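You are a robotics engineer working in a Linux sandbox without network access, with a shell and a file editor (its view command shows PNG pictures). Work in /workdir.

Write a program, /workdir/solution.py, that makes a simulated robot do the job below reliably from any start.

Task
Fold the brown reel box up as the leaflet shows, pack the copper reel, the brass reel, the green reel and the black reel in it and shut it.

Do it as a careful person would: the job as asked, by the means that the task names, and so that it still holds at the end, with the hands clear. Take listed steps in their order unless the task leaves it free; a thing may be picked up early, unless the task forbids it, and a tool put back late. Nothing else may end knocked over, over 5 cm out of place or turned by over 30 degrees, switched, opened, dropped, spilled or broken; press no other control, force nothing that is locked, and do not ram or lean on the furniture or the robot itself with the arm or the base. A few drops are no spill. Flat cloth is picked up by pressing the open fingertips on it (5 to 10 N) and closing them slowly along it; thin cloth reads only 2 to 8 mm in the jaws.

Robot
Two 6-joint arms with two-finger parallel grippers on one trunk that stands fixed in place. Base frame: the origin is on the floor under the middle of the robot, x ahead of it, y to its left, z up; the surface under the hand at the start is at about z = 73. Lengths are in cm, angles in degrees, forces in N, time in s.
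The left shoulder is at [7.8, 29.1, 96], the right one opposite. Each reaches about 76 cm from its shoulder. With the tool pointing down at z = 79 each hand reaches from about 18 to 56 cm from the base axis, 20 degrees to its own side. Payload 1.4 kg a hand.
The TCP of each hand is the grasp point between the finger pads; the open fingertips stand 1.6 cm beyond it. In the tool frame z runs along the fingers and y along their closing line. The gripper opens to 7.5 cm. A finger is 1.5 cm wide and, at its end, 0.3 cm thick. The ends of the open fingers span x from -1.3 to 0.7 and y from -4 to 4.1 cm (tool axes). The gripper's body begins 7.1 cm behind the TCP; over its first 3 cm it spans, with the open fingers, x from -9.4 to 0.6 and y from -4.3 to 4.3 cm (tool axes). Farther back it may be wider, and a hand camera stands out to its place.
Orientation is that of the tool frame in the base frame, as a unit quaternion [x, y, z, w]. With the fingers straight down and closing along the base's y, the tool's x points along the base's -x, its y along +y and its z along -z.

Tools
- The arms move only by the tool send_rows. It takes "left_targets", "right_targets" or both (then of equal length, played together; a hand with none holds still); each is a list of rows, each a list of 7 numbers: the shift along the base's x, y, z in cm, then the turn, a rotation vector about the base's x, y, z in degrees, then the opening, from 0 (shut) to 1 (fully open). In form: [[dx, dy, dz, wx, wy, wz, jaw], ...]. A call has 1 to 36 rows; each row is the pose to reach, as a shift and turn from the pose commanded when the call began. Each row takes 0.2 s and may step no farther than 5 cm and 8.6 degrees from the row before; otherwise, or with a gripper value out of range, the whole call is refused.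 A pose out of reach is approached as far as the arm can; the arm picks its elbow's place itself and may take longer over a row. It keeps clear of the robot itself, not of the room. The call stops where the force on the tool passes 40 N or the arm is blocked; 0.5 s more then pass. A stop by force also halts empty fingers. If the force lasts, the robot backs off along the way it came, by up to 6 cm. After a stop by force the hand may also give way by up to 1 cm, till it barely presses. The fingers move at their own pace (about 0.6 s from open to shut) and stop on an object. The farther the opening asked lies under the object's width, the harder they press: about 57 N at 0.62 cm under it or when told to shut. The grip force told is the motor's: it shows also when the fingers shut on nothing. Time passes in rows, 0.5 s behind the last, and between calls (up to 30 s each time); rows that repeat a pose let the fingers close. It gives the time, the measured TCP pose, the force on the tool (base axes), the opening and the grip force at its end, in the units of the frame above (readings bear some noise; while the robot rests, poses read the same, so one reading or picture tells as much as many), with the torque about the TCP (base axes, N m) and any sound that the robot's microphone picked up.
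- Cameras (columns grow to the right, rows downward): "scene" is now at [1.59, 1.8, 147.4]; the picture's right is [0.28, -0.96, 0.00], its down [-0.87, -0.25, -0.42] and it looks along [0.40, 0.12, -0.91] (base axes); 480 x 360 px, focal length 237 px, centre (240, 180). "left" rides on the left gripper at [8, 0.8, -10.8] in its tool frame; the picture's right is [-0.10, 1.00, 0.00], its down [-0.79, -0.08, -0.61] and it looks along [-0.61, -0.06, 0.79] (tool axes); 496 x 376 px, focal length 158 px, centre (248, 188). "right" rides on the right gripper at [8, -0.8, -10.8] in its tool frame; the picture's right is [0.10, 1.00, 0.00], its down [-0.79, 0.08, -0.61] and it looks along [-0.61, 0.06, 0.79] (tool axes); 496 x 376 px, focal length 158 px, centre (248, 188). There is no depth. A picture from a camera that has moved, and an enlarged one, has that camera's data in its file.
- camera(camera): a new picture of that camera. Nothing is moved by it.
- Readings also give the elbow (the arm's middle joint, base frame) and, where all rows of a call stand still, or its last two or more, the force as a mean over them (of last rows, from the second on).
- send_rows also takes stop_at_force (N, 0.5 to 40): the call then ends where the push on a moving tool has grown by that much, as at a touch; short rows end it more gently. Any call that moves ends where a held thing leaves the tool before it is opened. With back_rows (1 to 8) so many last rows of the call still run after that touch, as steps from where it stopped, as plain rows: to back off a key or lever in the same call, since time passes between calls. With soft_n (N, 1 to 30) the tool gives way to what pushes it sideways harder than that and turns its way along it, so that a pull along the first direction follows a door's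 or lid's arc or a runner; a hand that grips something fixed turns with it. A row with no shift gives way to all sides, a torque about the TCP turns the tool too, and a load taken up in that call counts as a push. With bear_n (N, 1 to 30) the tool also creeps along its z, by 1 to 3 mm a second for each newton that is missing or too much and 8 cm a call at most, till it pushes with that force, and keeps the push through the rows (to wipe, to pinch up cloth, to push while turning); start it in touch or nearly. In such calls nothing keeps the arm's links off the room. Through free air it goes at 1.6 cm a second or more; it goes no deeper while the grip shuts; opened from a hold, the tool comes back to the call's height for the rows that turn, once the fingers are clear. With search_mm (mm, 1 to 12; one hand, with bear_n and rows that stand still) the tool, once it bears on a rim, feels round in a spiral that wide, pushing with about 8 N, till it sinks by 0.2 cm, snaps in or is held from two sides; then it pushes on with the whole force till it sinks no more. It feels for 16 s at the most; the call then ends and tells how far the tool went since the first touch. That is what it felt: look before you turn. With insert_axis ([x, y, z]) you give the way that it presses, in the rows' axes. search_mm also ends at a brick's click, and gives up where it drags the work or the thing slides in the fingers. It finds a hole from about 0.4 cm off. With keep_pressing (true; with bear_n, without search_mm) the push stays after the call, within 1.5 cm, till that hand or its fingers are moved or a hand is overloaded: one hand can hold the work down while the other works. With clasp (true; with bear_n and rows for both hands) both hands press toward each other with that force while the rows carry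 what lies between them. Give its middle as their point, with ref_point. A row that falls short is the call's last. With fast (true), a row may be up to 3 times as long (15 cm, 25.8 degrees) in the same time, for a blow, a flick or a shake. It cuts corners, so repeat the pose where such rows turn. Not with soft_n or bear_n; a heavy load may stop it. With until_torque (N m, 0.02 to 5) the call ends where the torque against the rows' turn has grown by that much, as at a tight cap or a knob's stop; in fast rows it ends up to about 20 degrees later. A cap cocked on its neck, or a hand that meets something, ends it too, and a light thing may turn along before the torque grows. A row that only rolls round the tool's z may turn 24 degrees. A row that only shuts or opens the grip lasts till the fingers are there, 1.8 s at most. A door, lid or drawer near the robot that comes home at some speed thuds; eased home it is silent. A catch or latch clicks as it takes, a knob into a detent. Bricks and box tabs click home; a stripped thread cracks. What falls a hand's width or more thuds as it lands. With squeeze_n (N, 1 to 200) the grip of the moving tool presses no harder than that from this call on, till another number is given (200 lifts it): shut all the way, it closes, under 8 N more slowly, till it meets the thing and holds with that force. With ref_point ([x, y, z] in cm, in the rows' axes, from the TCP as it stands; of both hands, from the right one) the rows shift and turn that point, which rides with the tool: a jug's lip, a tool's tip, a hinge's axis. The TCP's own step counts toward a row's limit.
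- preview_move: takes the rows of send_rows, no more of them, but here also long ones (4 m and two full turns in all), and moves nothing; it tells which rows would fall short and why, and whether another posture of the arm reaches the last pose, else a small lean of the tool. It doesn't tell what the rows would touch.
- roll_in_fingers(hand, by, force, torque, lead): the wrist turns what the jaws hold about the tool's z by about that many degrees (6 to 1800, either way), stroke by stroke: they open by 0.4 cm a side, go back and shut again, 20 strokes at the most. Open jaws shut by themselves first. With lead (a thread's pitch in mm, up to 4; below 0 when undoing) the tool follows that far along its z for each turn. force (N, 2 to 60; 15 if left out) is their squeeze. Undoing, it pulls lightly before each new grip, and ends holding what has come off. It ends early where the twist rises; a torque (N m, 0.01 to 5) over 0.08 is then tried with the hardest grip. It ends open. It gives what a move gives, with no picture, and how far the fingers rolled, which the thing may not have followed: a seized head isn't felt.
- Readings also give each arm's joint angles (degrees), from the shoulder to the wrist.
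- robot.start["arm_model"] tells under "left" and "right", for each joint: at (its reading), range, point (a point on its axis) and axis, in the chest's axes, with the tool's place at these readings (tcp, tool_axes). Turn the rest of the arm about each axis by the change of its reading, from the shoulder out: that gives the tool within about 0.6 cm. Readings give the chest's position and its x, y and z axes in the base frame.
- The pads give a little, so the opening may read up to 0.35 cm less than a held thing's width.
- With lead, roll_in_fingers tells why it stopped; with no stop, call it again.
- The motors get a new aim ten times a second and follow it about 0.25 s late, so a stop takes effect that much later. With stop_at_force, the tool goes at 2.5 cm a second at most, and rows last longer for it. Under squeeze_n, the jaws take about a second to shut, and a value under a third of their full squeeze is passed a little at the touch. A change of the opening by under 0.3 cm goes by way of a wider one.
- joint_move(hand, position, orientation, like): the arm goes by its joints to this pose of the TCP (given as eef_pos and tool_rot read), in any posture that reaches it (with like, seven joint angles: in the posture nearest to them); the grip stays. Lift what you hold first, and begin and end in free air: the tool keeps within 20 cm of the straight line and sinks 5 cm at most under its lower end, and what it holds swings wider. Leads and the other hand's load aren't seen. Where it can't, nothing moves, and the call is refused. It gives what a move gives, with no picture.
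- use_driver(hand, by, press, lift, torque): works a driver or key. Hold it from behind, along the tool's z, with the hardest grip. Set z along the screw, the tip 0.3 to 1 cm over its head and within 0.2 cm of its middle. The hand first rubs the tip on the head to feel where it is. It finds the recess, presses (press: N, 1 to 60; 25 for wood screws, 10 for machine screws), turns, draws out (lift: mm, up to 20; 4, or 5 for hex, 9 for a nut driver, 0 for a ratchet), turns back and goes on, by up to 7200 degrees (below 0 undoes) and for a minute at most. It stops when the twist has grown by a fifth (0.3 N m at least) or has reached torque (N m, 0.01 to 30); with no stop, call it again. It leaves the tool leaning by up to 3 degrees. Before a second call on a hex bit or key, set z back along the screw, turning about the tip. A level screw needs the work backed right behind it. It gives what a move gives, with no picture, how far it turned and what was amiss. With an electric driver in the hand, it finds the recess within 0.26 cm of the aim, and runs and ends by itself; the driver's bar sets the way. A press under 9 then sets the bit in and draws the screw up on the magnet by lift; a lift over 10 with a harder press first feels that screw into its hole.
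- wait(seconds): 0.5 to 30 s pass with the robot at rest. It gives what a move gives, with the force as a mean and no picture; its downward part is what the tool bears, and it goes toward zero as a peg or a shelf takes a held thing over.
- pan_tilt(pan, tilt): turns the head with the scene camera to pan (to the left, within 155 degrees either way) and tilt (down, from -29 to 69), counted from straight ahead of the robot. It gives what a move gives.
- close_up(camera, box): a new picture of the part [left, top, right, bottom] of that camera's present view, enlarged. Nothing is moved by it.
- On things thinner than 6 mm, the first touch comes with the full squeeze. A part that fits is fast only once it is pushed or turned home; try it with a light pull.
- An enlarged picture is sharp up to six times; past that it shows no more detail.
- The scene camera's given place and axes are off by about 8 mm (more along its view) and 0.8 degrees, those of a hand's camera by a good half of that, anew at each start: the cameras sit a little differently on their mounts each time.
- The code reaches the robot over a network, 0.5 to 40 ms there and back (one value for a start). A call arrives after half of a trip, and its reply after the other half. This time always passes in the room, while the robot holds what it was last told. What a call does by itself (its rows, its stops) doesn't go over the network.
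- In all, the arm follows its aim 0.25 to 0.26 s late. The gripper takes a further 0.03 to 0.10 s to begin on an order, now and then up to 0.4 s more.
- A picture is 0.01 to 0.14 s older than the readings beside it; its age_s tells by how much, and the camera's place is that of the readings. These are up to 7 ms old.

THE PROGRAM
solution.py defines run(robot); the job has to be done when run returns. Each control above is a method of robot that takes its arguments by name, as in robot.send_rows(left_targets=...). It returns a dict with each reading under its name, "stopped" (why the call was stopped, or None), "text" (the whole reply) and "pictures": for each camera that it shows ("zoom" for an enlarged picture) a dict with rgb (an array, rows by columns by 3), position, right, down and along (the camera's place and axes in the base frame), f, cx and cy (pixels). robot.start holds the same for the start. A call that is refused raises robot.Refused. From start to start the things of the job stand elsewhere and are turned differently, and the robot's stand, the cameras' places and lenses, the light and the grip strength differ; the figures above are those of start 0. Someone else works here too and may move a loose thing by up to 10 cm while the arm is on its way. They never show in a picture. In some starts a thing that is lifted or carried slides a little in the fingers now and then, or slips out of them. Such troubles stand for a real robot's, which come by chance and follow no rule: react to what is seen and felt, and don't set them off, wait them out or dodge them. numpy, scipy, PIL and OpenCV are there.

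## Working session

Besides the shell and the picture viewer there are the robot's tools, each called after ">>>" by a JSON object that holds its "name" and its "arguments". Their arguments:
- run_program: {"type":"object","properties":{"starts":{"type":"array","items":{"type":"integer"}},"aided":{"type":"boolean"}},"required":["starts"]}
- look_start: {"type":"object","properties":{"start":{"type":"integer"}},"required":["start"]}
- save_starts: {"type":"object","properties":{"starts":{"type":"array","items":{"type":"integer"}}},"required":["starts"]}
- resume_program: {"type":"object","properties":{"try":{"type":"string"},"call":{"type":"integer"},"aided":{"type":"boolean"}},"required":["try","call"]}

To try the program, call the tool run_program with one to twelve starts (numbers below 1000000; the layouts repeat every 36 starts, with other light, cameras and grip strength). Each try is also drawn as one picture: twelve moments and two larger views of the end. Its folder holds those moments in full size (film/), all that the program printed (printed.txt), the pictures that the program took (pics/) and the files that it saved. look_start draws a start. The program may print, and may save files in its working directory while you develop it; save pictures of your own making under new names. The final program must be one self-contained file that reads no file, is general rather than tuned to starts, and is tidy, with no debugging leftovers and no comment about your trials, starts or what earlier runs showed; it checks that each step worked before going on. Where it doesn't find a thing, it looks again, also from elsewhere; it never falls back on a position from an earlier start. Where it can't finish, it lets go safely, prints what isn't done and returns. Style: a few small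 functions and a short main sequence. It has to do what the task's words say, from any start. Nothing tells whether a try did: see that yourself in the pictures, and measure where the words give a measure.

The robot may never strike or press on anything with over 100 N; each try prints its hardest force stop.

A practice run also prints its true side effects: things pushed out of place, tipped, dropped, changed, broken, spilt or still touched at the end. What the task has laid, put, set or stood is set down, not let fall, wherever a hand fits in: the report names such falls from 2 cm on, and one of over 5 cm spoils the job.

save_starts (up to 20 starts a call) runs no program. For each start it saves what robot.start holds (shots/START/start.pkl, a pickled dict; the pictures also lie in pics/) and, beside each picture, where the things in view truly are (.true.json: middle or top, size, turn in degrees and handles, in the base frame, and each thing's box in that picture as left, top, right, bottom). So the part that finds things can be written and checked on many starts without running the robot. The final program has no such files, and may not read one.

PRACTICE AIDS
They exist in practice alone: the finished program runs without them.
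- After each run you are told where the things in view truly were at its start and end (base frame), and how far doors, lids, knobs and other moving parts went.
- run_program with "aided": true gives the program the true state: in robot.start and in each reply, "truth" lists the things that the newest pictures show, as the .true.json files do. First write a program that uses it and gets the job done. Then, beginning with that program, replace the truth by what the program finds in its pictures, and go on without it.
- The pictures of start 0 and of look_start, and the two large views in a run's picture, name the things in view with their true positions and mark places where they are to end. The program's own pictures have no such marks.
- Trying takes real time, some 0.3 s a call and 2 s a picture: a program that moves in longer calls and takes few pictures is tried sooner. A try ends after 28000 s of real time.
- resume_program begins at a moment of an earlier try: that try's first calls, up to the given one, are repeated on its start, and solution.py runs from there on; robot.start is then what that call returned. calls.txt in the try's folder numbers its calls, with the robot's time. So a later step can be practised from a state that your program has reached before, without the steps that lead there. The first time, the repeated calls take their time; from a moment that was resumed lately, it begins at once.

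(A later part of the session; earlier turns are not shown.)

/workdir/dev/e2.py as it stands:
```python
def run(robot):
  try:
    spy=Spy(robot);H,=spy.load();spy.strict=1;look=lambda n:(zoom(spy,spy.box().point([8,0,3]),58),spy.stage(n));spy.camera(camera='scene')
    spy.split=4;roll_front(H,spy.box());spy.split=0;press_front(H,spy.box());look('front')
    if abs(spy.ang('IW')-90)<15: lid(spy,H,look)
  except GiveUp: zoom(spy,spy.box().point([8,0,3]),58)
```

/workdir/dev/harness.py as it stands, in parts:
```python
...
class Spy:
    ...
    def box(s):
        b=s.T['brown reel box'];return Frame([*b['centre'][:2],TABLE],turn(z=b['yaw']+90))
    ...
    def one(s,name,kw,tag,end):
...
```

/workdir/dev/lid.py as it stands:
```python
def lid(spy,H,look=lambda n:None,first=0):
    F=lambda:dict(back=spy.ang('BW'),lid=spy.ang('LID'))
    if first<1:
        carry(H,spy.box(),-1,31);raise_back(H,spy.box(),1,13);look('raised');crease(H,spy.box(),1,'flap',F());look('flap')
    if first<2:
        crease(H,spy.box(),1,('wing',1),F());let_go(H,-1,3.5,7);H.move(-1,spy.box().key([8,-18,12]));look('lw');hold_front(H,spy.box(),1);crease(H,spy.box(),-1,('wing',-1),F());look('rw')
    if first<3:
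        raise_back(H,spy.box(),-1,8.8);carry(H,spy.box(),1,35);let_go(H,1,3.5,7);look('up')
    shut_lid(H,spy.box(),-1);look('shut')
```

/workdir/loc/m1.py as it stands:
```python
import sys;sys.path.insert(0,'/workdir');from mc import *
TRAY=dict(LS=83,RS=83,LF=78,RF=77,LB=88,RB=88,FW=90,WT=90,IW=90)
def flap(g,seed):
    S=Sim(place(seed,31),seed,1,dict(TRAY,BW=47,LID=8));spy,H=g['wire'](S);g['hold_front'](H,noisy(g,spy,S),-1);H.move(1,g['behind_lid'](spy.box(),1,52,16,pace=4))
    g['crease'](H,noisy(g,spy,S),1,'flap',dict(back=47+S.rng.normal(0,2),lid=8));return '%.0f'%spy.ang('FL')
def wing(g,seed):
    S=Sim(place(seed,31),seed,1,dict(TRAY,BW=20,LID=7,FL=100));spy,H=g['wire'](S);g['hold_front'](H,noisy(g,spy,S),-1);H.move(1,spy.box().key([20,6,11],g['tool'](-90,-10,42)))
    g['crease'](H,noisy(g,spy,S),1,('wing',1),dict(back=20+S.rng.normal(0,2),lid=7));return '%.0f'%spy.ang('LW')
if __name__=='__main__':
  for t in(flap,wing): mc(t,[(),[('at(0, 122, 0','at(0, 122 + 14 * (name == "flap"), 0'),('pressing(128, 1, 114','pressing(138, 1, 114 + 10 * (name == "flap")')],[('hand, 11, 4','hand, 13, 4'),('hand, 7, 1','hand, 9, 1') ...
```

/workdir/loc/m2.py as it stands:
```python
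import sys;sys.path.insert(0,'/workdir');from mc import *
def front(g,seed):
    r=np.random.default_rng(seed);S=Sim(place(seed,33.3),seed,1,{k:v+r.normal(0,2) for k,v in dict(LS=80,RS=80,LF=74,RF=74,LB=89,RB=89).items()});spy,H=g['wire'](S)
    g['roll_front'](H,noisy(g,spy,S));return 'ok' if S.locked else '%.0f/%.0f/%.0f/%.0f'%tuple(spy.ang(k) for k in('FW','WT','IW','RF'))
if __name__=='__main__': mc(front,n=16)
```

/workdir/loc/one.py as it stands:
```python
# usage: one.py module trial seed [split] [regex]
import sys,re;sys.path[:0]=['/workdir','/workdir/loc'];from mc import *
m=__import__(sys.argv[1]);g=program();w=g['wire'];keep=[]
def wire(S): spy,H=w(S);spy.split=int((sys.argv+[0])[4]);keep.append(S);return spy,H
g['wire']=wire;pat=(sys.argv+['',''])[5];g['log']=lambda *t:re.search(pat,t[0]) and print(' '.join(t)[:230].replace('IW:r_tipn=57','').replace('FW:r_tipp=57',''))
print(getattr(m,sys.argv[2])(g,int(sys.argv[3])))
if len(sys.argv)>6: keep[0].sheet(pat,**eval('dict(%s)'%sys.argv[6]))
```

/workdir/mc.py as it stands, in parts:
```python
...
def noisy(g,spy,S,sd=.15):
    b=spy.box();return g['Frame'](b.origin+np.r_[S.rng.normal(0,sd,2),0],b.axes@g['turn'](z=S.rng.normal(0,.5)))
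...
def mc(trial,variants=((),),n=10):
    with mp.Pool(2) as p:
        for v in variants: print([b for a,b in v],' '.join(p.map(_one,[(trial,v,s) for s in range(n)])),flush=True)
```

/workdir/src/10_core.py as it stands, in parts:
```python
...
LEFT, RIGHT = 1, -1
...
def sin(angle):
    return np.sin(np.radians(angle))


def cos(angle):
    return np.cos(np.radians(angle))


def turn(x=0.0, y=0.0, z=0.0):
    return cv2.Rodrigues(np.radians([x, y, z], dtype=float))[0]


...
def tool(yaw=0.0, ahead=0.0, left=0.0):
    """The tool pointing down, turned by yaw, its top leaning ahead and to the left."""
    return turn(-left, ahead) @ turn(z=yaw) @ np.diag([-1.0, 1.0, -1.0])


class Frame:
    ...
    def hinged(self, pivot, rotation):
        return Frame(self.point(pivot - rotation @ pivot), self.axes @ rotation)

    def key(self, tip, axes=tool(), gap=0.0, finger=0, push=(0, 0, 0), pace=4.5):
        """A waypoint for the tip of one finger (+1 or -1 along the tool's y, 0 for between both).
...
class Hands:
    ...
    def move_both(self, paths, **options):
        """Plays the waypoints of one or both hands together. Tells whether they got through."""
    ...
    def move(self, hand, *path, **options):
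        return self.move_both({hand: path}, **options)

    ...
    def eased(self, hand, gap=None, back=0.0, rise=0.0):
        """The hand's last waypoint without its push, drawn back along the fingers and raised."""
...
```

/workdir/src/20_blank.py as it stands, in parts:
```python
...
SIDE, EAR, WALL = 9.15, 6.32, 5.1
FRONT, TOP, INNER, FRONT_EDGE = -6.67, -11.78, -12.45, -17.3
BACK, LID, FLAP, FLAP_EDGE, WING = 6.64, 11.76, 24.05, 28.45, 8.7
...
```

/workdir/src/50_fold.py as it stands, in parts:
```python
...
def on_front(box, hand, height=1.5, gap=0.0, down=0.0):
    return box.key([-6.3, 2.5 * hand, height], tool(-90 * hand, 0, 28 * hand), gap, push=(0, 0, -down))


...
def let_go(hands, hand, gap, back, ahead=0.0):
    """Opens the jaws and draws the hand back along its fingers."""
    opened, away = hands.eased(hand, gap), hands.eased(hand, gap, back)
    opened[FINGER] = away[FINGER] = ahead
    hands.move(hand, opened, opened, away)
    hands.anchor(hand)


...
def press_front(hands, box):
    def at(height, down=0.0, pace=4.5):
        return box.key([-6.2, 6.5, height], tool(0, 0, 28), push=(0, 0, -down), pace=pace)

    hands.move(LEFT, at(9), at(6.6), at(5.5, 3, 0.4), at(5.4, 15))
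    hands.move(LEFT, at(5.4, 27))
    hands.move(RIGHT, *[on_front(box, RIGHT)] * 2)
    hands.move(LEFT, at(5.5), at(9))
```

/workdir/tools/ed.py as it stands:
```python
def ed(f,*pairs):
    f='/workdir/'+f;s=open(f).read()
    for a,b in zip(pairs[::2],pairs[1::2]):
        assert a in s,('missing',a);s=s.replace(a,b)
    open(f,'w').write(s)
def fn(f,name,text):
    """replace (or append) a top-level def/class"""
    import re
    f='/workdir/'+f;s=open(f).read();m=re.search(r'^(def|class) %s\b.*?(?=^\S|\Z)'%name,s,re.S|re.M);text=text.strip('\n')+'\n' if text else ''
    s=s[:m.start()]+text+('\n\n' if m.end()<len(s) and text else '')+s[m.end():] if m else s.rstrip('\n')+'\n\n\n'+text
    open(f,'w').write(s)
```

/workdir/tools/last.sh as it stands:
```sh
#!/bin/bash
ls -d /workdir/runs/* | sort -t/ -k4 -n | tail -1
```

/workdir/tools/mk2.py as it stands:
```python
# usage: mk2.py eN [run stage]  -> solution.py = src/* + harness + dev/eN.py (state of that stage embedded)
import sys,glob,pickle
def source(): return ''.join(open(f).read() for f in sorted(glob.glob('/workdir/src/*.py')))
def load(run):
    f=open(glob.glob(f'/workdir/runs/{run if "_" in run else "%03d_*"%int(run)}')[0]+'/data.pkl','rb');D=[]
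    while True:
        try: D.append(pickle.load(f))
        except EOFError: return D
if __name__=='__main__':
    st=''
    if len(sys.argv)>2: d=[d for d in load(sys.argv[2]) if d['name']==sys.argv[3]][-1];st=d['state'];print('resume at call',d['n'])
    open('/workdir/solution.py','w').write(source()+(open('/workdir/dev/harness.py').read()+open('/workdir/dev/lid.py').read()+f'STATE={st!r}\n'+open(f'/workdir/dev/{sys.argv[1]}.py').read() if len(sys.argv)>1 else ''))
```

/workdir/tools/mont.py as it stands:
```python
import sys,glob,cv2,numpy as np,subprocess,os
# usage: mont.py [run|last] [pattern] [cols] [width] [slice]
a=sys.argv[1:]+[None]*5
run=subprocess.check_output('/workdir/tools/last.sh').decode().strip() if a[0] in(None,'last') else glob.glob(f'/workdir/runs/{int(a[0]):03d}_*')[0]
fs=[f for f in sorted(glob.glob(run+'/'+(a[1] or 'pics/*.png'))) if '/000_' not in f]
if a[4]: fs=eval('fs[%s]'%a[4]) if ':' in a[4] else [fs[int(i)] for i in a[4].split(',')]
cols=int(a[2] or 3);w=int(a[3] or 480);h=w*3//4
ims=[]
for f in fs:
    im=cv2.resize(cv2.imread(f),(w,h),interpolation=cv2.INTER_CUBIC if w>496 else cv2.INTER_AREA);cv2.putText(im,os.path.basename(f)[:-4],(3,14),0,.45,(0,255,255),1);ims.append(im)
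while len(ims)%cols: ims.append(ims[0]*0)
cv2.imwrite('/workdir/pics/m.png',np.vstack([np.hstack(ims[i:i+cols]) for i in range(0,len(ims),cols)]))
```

```bash
cd /workdir; tail -n +15 $(tools/last.sh)/log.txt; python3 tools/mont.py last 'pics/*zoom*.png' 3 480 1:
```

```text
#58 roll_front.4 t=151 |r F1 w2.03 
#59 roll_front.8 t=153 RS=80 RF=21 |r F2 w4.50 
#60 roll_front.12 t=154 RS=76 FW=-0 |r F9 w1.93 
#61 roll_front.16 t=156 RF=25 |r F25 w1.07 
#62 roll_front.20 t=157 |r e-2.1,-4.0,-1.1 F29 w0.89 
#63 roll_front.4 t=158 RS=75 RF=26 |r e-1.7,-3.7,-0.8 F14 w0.88 
#64 roll_front.4 t=159 box(33.7,1.6,0.0;-4/0) |l e0.4,-0.4,0.4 F3 w0.20/57 
#65 roll_front.4 t=161 box(34.2,2.4,0.0;-5/0) RS=73 LS=83 RF=29 |l e-0.5,0.1,-0.1 F1 w2.51 
#67 press_front t=164 box(34.5,2.9,0.1;-6/0) RS=72 LS=92 LF=62 BW=5 |l e-0.7,0.4,-0.6 F14 w0.00 
#68 press_front t=165 |l e-1.0,0.6,-0.8 F25 w0.00 
#69 press_front t=166 RF=45 |r e0.0,-0.6,-0.3 F2 w0.01 
#70 press_front t=168 LS=83 |l e0.0,-0.1,0.4 F1 w0.00 
== front (call 72) RS=72 LS=83 RF=45 LF=62 RB=88 LB=89 BW=5 FW=0
```

View /workdir/pics/m.png

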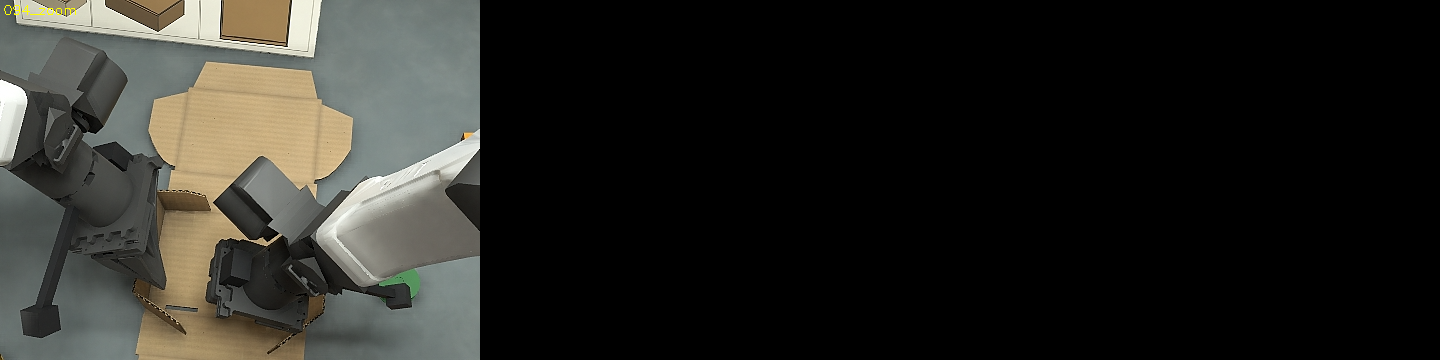

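```bash
cd /workdir && head -n 14 $(tools/last.sh)/log.txt
```

```text
#44 roll_front.4 t=133 box(33.4,2.1,0.0;-3/0) RS=82 LS=79 RF=75 LF=72 RB=89 LB=89 |l F1 w1.19 |r F2 w0.00 
#45 roll_front.8 t=134 |l F2 w2.52 |r F2 w0.00 
#46 roll_front.12 t=136 |l F1 w3.69 |r F1 w0.00 
#47 roll_front.16 t=138 LS=82 |l F3 w0.19/57 |r F1 w0.00 
#48 roll_front.20 t=139 |l F3 w0.19/57 |r F2 w0.00 
#49 roll_front.4 t=140 box(34.1,2.1,2.9;-3/25) BW=24 |l F4 w0.19/57 
#50 roll_front.8 t=141 box(37.8,1.4,0.7;1/6) LS=84 BW=9 |l e0.4,0.0,-0.8 F4 w0.21/58 
#51 roll_front.4 t=142 |r F3 w0.00 
#52 roll_front.8 t=144 |r F2 w0.00 
#53 roll_front.4 t=145 |l F4 w0.21/57 |r F3 w0.00 
#54 roll_front.8 t=146 box(37.0,1.8,0.4;1/3) BW=6 |l F5 w0.21/57 |r F1 w0.00 
#55 roll_front.12 t=148 box(34.3,2.1,1.1;2/9) LS=82 FW=9 |l F9 w0.22/57 |r F2 w0.00 
#56 roll_front.16 t=149 box(33.6,1.6,0.2;-2/1) LS=80 FW=2 |l F10 w0.22/57 |r F2 w0.00 
#57 roll_front.20 t=150 LS=88 |l e-0.4,-0.5,0.4 F16 w0.20/57 |r e1.4,0.1,0.5 F1 w0.00 
```

```bash
cd /workdir
PYTHONPATH=tools python3 - <<'EOF'
from ed import *
fn('src/50_fold.py','roll_front','''
def tipped(box, angle):
    return box.hinged(np.array([BACK, 0, 0.15]), turn(y=angle))


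def on_side(box, tip=0, gap=0, height=2.4, down=0, back=0, lean=8):
    """The left hand's grip on the left side of the tray, which is tipped back by so much."""
    side = tipped(box, tip).hinged(np.array([0, SIDE, 0.15]), turn(x=-lean))
    return side.key([3.2, SIDE, height], tool(0, -22), gap, push=(-back, 0, -down) @ side.axes, pace=3)


def at_front(box, u, height, ahead=0.0, up=0.0, gap=0.0, lean=-10, tip=0, pace=1.5):
    """The tip of the right hand's farther finger at the front wall."""
    return tipped(box, tip).key([u, -2.5, height], turn(y=-tip) @ tool(90, lean, -28), gap, -1, (ahead, 0, up), pace)


def tip_tray(hands, box):
    """The left hand grips the left side and tips the tray back, so that the front comes off the table."""
    hands.move_both({LEFT: [on_side(box, 0, 4, 8), on_side(box, 0, 4), *[on_side(box)] * 3],
                     RIGHT: [box.key([-9, -20, 16], tool(90, 0, -20))]})
    hands.move(LEFT, *[on_side(box, tip, down=3) for tip in (10, 25, 45)])


def lift_front(hands, box):
    """The right hand gets behind the front wall and keeps it up while the tray comes down again."""
    def behind(angle, tip):
        return at_front(box, FRONT - 8.8 * cos(angle) - 0.5, 0.15 + 8.8 * sin(angle), 2.5 * sin(angle), 2.5 * cos(angle), tip=tip)

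    hands.move(RIGHT, box.key([-12.5, -12, 20], tool(90, -10, -20)), at_front(box, -13, 20, pace=4), at_front(box, -12.5, 15, pace=3))
    hands.move_both({LEFT: [*[on_side(box, tip, down=5, back=2) for tip in (45, 45, 30, 15, 0)],
                            on_side(box, -1.5, down=11, back=1.5, lean=0)],
                     RIGHT: [behind(15, 45), behind(35, 45), behind(55, 30), behind(70, 15), behind(82, 0)]})


def roll_front(hands, box):
    """The right hand strokes the inner wall over the ears and down."""
    at = lambda *a, **k: at_front(box, *a, **k)
    hands.move(RIGHT, at(-5.7, 8, 7, -2), at(-4.3, 7, 8, -5, 2), at(-3.3, 5.5, 6, -9, 5), at(-3.6, 4, 2, -11, 4.5, -5),
               at(-4.8, 3.4, 0, -12, 2.5, 0), at(-5.6, 2.4, 0, -16, 1.4, 0, pace=0.5), at(-5.85, 1.4, 0, -20, 1, 0, pace=0.5))
    hands.move(RIGHT, at(-5.85, 1.4, 0, -3, 1, 0))
    hands.move(LEFT, on_side(box, lean=0))
    let_go(hands, LEFT, 2.5, 6)
''')
ed('loc/m2.py',"g['roll_front'](H,noisy(g,spy,S));","b=noisy(g,spy,S);[g[f](H,b) for f in('tip_tray','lift_front','roll_front')];g['press_front'](H,noisy(g,spy,S));")
ed('dev/e2.py',"spy.split=4;roll_front(H,spy.box());","""for i in range(3):
        b=spy.box();tip_tray(H,b)
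        if spy.T['brown reel box']['tilt']>35: break
        H.move(1,H.eased(1));let_go(H,1,4,7)
    lift_front(H,b);spy.split=4;roll_front(H,b);""")
EOF
python3 loc/m2.py; python3 tools/mk2.py e2 31 side-1
```

```text
[] ok!l_cam,plate0.4 91/103/68/90!l_cam,plate-2.4 91/102/70/90!stop!l_cam,plate-0.3 91/104/67/90!l_cam,plate-2.1 91/105/64/90!stop!l_cam,plate-0.3 ok!l_cam,plate-0.9 91/103/68/90!l_cam,plate-0.5 91/104/65/90!l_cam,plate-0.5 91/105/65/90!stop!cam!l_cam,plate-1.0 91/103/68/90!l_cam,plate-1.9 ok!l_cam,plate-1.4 91/105/65/90!stop!l_cam,plate-1.4 91/101/73/90!l_cam,plate0.0 ok!l_cam,plate-1.8 91/104/66/90!stop!l_cam,plate-0.4 91/104/66/90!stop!l_cam,plate-1.5
resume at call 42
```

>>> {"name": "resume_program", "arguments": {"try": "031_start0", "call": 42, "aided": true}}

```text
start 0: the program ran to its end; ended at 151 s after 12 calls; force stops 1, the hardest at 40 N; side effects: reel box front is still touched; reel box inner is still touched; reel box left side is still touched; picture: runs/034_start0/film.png
truly, at the start (base frame, cm): brown reel box middle [38.1, 4.8, 73.1], turned -96.0 degrees; copper reel middle [19.8, -11.7, 74.0], turned -4.0 degrees; brown reel box inside top [38.3, 4.8, 73.3], turned -96.0 degrees; brass reel middle [21.8, 30.1, 74.0], turned -62.0 degrees; green reel middle [32.0, -16.0, 74.0], turned -86.0 degrees; black reel middle [53.9, 26.8, 74.0], turned -71.0 degrees; brown reel box right side middle [36.9, -6.9, 73.1], turned to 0.0 degrees (shut 90.0, open 0.0); brown reel box right front ear middle [27.7, -5.9, 73.1], turned to -0.0 degrees (shut 90.0, open 0.0); brown reel box right back ear middle [46.0, -7.8, 73.1], turned to 0.0 degrees (shut 90.0, open 0.0); brown reel box front wall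 middle [28.9, 5.7, 73.1], turned to -0.0 degrees (shut 90.0, open 0.0); brown reel box left front ear middle [30.1, 17.4, 73.1], turned to -0.0 degrees (shut 90.0, open 0.0); brown reel box wall top middle [26.1, 6.0, 73.1], turned to -0.0 degrees (shut 90.0, open 0.0); brown reel box inner wall middle [23.2, 6.3, 73.1], turned to -0.0 degrees (shut 90.0, open 0.0); brown reel box left side middle [39.3, 16.4, 73.1], turned to 0.0 degrees (shut 90.0, open 0.0); brown reel box back wall middle [47.3, 3.8, 73.1], turned to -0.0 degrees (shut 90.0, open 0.0); brown reel box right lid wing middle [55.1, -7.7, 73.1], turned to 0.0 degrees (shut 90.0, open 0.0)
truly, at the end (base frame, cm): brown reel box middle [33.6, 2.1, 73.2], turned -92.0 degrees; copper reel middle [19.0, -12.8, 74.0], turned -4.0 degrees; brown reel box inside top [33.7, 2.1, 73.3], turned -92.0 degrees; brass reel middle [21.8, 30.1, 74.0], turned -62.0 degrees; green reel middle [31.9, -16.3, 74.0], turned -85.0 degrees; black reel middle [53.9, 26.8, 74.0], turned -71.0 degrees; brown reel box right front ear middle [27.0, -3.9, 75.8], turned to 89.6 degrees (shut 90.0, open 0.0); brown reel box left side middle [33.9, 11.3, 75.7], turned to 89.9 degrees (shut 90.0, open 0.0); brown reel box inner wall middle [27.6, 2.4, 76.0], turned to 109.9 degrees (shut 90.0, open 0.0); brown reel box front wall middle [26.9, 2.4, 75.7], turned to 90.0 degrees (shut 90.0, open 0.0); brown reel box wall top middle [27.2, 2.4, 78.4], turned to 70.1 degrees (shut 90.0, open 0.0); brown reel box left back ear middle [40.2, 8.1, 75.7], turned to 88.6 degrees (shut 90.0, open 0.0); brown reel box right side middle [33.2, -7.1, 75.7], turned to 88.3 degrees (shut 90.0, open 0.0); brown reel box left front ear middle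 [27.5, 8.6, 75.7], turned to 89.6 degrees (shut 90.0, open 0.0); brown reel box back wall middle [42.7, 1.7, 73.9], turned to 17.6 degrees (shut 90.0, open 0.0); brown reel box right back ear middle [39.7, -4.5, 75.8], turned to 88.3 degrees (shut 90.0, open 0.0)
truly, parts that move: brown reel box right side turns from 90 (shut) to 0 (open) degrees: 0 at the start, 0 to 89.9 on the way, 88.3 at the end; brown reel box right front ear turns from 90 (shut) to 0 (open) degrees: -0 at the start, -0 to 97 on the way, 89.6 at the end; brown reel box right back ear turns from 90 (shut) to 0 (open) degrees: 0 at the start, 0 to 89.2 on the way, 88.3 at the end; brown reel box front wall turns from 90 (shut) to 0 (open) degrees: -0 at the start, -0 to 90.6 on the way, 90 at the end; brown reel box left front ear turns from 90 (shut) to 0 (open) degrees: -0 at the start, -0 to 90.5 on the way, 89.6 at the end; brown reel box wall top turns from 90 (shut) to 0 (open) degrees: -0 at the start, -0 to 95.7 on the way, 70.1 at the end; brown reel box inner wall turns from 90 (shut) to 0 (open) degrees: -0 at the start, -0 to 109.9 on the way, 109.9 at the end; brown reel box left side turns from 90 (shut) to 0 (open) degrees: 0 at the start, 0 to 89.9 on the way, 89.9 at the end
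```

```bash
cd /workdir; cat $(tools/last.sh)/log.txt; python3 tools/mont.py last 'pics/*zoom*.png' 3 480 1:
```

```text
#44 tip_tray t=136 box(33.3,2.3,0.1;-3/0) RS=82 LS=82 RF=75 LF=72 RB=89 LB=89 |l F1 w0.21/57 |r F2 w0.00 
#45 tip_tray t=138 box(35.8,1.9,4.8;-3/44) BW=43 |l F5 w0.21/57 
#46 lift_front t=140 |r F2 w0.00 
#47 lift_front t=144 box(33.8,2.2,0.0;-1/0) RS=76 LS=89 RF=85 LF=89 FW=75 WT=7 IW=6 BW=18 |l F11 w0.20/56 |r e0.7,0.2,0.4 F3 w0.00 
#48 roll_front.4 t=146 RS=79 RF=97 LF=90 FW=91 WT=39 IW=24 |r F8 w1.97 
#49 roll_front.8 t=148 RS=90 RF=90 FW=88 WT=96 IW=35 |r F5 w4.52 
#50 roll_front.12 t=149 box(33.5,2.1,0.0;-2/0) IW=64 |r F13 w2.14/16 
#51 roll_front.16 t=150 FW=90 WT=76 IW=92 |r F26 w1.58/33 
#52 roll_front.20 t=151 RS=88 WT=70 IW=110 |r e0.2,-0.8,0.7 F3 w0.89/41 >>stopped in row 1 (right hand): the force on the tool passed its limit at 40 N  
```

View /workdir/pics/m.png

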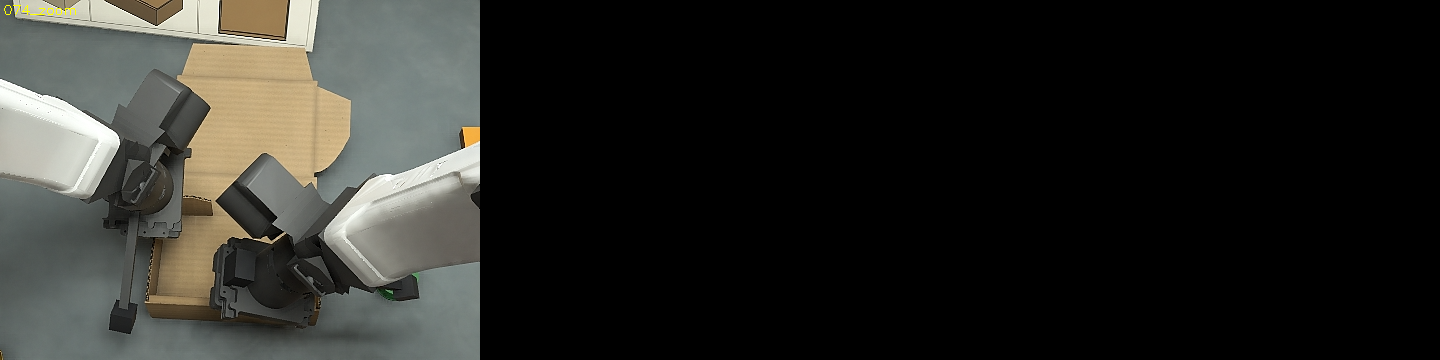

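```bash
cd /workdir && PYTHONPATH=tools python3 - <<'EOF'
from ed import *
ed('src/50_fold.py',"""at(-4.8, 3.4, 0, -12, 2.5, 0), at(-5.6, 2.4, 0, -16, 1.4, 0, pace=0.5), at(-5.85, 1.4, 0, -20, 1, 0, pace=0.5))
    hands.move(RIGHT, at(-5.85, 1.4, 0, -3, 1, 0))
""","""at(-4.4, 2.2, 0, -9, 3.5, 0), at(-5.3, 1.7, 0, -7, 2, 0), *[at(-6.3, 1.5, 0, -3, 0, 0)] * 3)
""","tool(0, 0, 28), push=(0, 0, -down), pace","tool(-25, 10, 25), push=(0, 0, -down), pace","""    hands.move(LEFT, at(9), at(6.6), at(5.5, 3, 0.4), at(5.4, 15))
""","""    hands.move(RIGHT, *[on_front(box, RIGHT)] * 3, squeeze_n=10)
    hands.move(LEFT, at(9), at(6.6), at(5.5, 3, 0.4), at(5.4, 15))
""","hands.move(RIGHT, *[on_front(box, RIGHT)] * 2)\n    hands.move(LEFT, at(5.5)","hands.move(RIGHT, *[on_front(box, RIGHT)] * 2, squeeze_n=200)\n    hands.move(LEFT, at(5.5)")
EOF
python3 loc/m2.py; python3 tools/mk2.py e2 31 side-1
```

```text
[] ok ok ok ok ok ok ok ok ok!cam ok ok ok ok ok ok ok
resume at call 42
```

>>> {"name": "resume_program", "arguments": {"try": "031_start0", "call": 42, "aided": true}}

```text
start 0: the program ran to its end; ended at 253 s after 58 calls; force stops 0; side effects: none; picture: runs/035_start0/film.png
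truly, at the start (base frame, cm): brown reel box middle [38.1, 4.8, 73.1], turned -96.0 degrees; copper reel middle [19.8, -11.7, 74.0], turned -4.0 degrees; brown reel box inside top [38.3, 4.8, 73.3], turned -96.0 degrees; brass reel middle [21.8, 30.1, 74.0], turned -62.0 degrees; green reel middle [32.0, -16.0, 74.0], turned -86.0 degrees; black reel middle [53.9, 26.8, 74.0], turned -71.0 degrees; brown reel box right side middle [36.9, -6.9, 73.1], turned to 0.0 degrees (shut 90.0, open 0.0); brown reel box right front ear middle [27.7, -5.9, 73.1], turned to -0.0 degrees (shut 90.0, open 0.0); brown reel box right back ear middle [46.0, -7.8, 73.1], turned to 0.0 degrees (shut 90.0, open 0.0); brown reel box front wall middle [28.9, 5.7, 73.1], turned to -0.0 degrees (shut 90.0, open 0.0); brown reel box left front ear middle [30.1, 17.4, 73.1], turned to -0.0 degrees (shut 90.0, open 0.0); brown reel box wall top middle [26.1, 6.0, 73.1], turned to -0.0 degrees (shut 90.0, open 0.0); brown reel box inner wall middle [23.2, 6.3, 73.1], turned to -0.0 degrees (shut 90.0, open 0.0); brown reel box left side middle [39.3, 16.4, 73.1], turned to 0.0 degrees (shut 90.0, open 0.0); brown reel box back wall middle [47.3, 3.8, 73.1], turned to -0.0 degrees (shut 90.0, open 0.0); brown reel box right lid wing middle [55.1, -7.7, 73.1], turned to 0.0 degrees (shut 90.0, open 0.0)
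truly, at the end (base frame, cm): brown reel box middle [35.5, 2.0, 73.1], turned -99.0 degrees; copper reel middle [19.0, -12.8, 74.0], turned -4.0 degrees; brown reel box inside top [35.7, 2.0, 73.3], turned -99.0 degrees; brass reel middle [21.8, 30.1, 74.0], turned -62.0 degrees; green reel middle [33.1, -14.0, 74.0], turned -85.0 degrees; black reel middle [53.9, 26.8, 74.0], turned -71.0 degrees; brown reel box wall top middle [29.3, 3.0, 78.3], turned to 80.1 degrees (shut 90.0, open 0.0); brown reel box front wall middle [29.0, 3.1, 75.7], turned to 89.5 degrees (shut 90.0, open 0.0); brown reel box inner wall middle [29.7, 3.0, 75.9], turned to 99.0 degrees (shut 90.0, open 0.0); brown reel box right lid wing middle [41.0, -7.6, 82.9], turned to 94.3 degrees (shut 90.0, open 0.0); brown reel box right front ear middle [28.3, -3.1, 75.7], turned to 89.6 degrees (shut 90.0, open 0.0); brown reel box right side middle [34.1, -7.0, 75.7], turned to 89.9 degrees (shut 90.0, open 0.0); brown reel box left front ear middle [30.3, 9.2, 75.7], turned to 89.6 degrees (shut 90.0, open 0.0); brown reel box right back ear middle [40.8, -5.3, 75.7], turned to 88.6 degrees (shut 90.0, open 0.0); brown reel box left side middle [37.0, 11.0, 75.7], turned to 89.9 degrees (shut 90.0, open 0.0); brown reel box lid middle [44.3, 0.6, 83.0], turned to 53.6 degrees (shut 90.0, open 0.0)
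truly, parts that move: brown reel box right side turns from 90 (shut) to 0 (open) degrees: 0 at the start, 0 to 89.9 on the way, 89.9 at the end; brown reel box right front ear turns from 90 (shut) to 0 (open) degrees: -0 at the start, -0 to 97 on the way, 89.6 at the end; brown reel box right back ear turns from 90 (shut) to 0 (open) degrees: 0 at the start, 0 to 90.1 on the way, 88.6 at the end; brown reel box front wall turns from 90 (shut) to 0 (open) degrees: -0 at the start, -0 to 90.6 on the way, 89.5 at the end; brown reel box left front ear turns from 90 (shut) to 0 (open) degrees: -0 at the start, -0 to 90.5 on the way, 89.6 at the end; brown reel box wall top turns from 90 (shut) to 0 (open) degrees: -0 at the start, -0 to 95.7 on the way, 80.1 at the end; brown reel box inner wall turns from 90 (shut) to 0 (open) degrees: -0 at the start, -0 to 109.7 on the way, 99 at the end; brown reel box left side turns from 90 (shut) to 0 (open) degrees: 0 at the start, 0 to 89.9 on the way, 89.9 at the end
```

```bash
cd /workdir; tail -n +6 $(tools/last.sh)/log.txt; python3 tools/mont.py last 'pics/*zoom*.png' 3 480 1:
```

```text
#49 roll_front.8 t=148 RS=90 RF=90 FW=88 WT=96 IW=35 |r F5 w4.52 
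#50 roll_front.12 t=149 box(33.5,2.1,0.0;-2/0) FW=90 WT=84 IW=79 |r F16 w1.90/50 
#51 roll_front.16 t=150 WT=82 IW=83 |r e1.6,-0.7,0.4 F13 w1.83/45 
#52 roll_front.4 t=152 box(33.8,2.3,0.2;-3/1) RS=88 WT=70 IW=110 |l F2 w0.20/57 
#53 let_go.4 t=153 |l F0 w2.50 
#55 press_front t=155 box(33.8,2.6,0.0;-3/0) WT=72 IW=108 |r e0.1,-0.2,0.4 F4 w0.92/11 
#56 press_front t=158 WT=77 IW=103 |l F16 w0.01 
#57 press_front t=159 WT=81 IW=99 |l e-0.2,0.4,-0.3 F29 w0.01 >>heard: click, click 
#58 press_front t=160 |r F4 w0.86/58 
#59 press_front t=162 |l e0.3,-0.1,0.4 F3 w0.01 
== front (call 61) RS=89 LS=90 RF=90 LF=90 RB=88 LB=88 BW=17 FW=90 WT=81 IW=99
#62 carry t=162 box(31.2,3.3,0.1;0/1) |r F4 w0.85/57 
#63 raise_back t=168 LID=37 LW=5 |l F5 w0.01 
#64 raise_back(w) t=171 
#65 raise_back t=173 box(30.9,3.3,0.1;0/0) BW=43 LW=2 |l F4 w0.01 
== raised (call 66) RS=89 LS=90 RF=90 LF=90 RB=89 LB=90 BW=43 FW=90 WT=81 IW=99 LID=37 LW=2
#67 crease t=178 LID=16 |l F2 w0.01 
#68 crease t=180 BW=-0 LID=1 |l e-0.7,0.4,-1.2 F2 w0.01 
#69 crease t=183 |l e-3.2,-0.6,-0.6 F18 w3.00 
#70 crease(w) t=188 
#71 crease t=190 LID=5 |l F2 w6.02 
== flap (call 72) RS=89 LS=90 RF=90 LF=90 RB=89 LB=89 BW=-0 FW=90 WT=81 IW=100 LID=5 LW=1
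#73 crease t=194 box(30.6,3.3,0.1;0/0) LID=3 LW=37 |l F2 w0.18/57 
#74 crease t=197 LID=-0 LW=122 |l F6 w0.18/57 
#75 crease t=200 box(30.6,3.0,0.1;-2/0) LW=168 |l e-0.1,0.4,0.0 F11 w2.97 
#76 crease(w) t=201 
#77 crease t=202 box(30.9,2.8,0.1;-3/0) LID=8 LW=95 |l F2 w5.97 
#78 let_go t=204 LW=92 |r F3 w3.45 
#80 lid t=208 BW=14 |r F1 w0.00 
== lw (call 81) RS=89 LS=90 RF=90 LF=90 RB=89 LB=89 BW=14 FW=90 WT=80 IW=99 LID=8 LW=92
#82 hold_front t=213 box(30.6,2.8,0.0;-3/0) |l e-0.4,-0.1,-0.2 F4 w0.87/57 
#83 crease t=217 LID=6 RW=37 |r e0.9,-0.6,0.3 F4 w0.23/58 
#84 crease t=220 BW=3 LID=-4 RW=122 |r e0.7,-0.2,0.2 F6 w0.17/57 
#85 crease t=222 BW=-0 LID=0 RW=172 |r F11 w3.00/2 
#86 crease(w) t=223 
#87 crease t=225 LID=2 RW=95 |r F5 w6.05 
== rw (call 88) RS=89 LS=90 RF=90 LF=90 RB=89 LB=89 BW=-0 FW=90 WT=81 IW=100 LID=2 LW=92 RW=95
#89 raise_back t=232 box(30.5,3.4,0.0;0/0) LID=16 |r e3.6,-1.7,-0.3 F10 w0.01 
#90 raise_back(w) t=234 
#91 raise_back t=236 |r e-0.4,-0.4,-0.3 F3 w0.01 
#92 carry t=237 box(34.5,3.4,0.1;0/0) |l e-0.4,0.2,-0.3 F3 w0.87/57 
#93 let_go t=238 |l F2 w3.46 
== up (call 95) RS=89 LS=90 RF=90 LF=90 RB=89 LB=89 BW=-0 FW=90 WT=80 IW=99 LID=16 LW=92 RW=94
#96 shut_lid t=241 box(34.4,3.7,0.0;1/0) LID=7 |l F1 w0.02 |r F4 w0.01 
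#97 shut_lid t=247 box(34.4,2.4,0.0;-12/0) RS=90 LID=96 FL=-76 |r e-0.8,-0.5,-1.5 F14 w0.01 
#98 shut_lid(w) t=250 
#99 shut_lid t=253 box(35.5,2.0,0.0;-9/0) LID=54 |l F1 w0.02 |r F3 w0.01 
== shut (call 100) RS=90 LS=90 RF=90 LF=90 RB=89 LB=89 BW=-0 FW=90 WT=80 IW=99 LID=54 LW=92 RW=94 FL=-76
```

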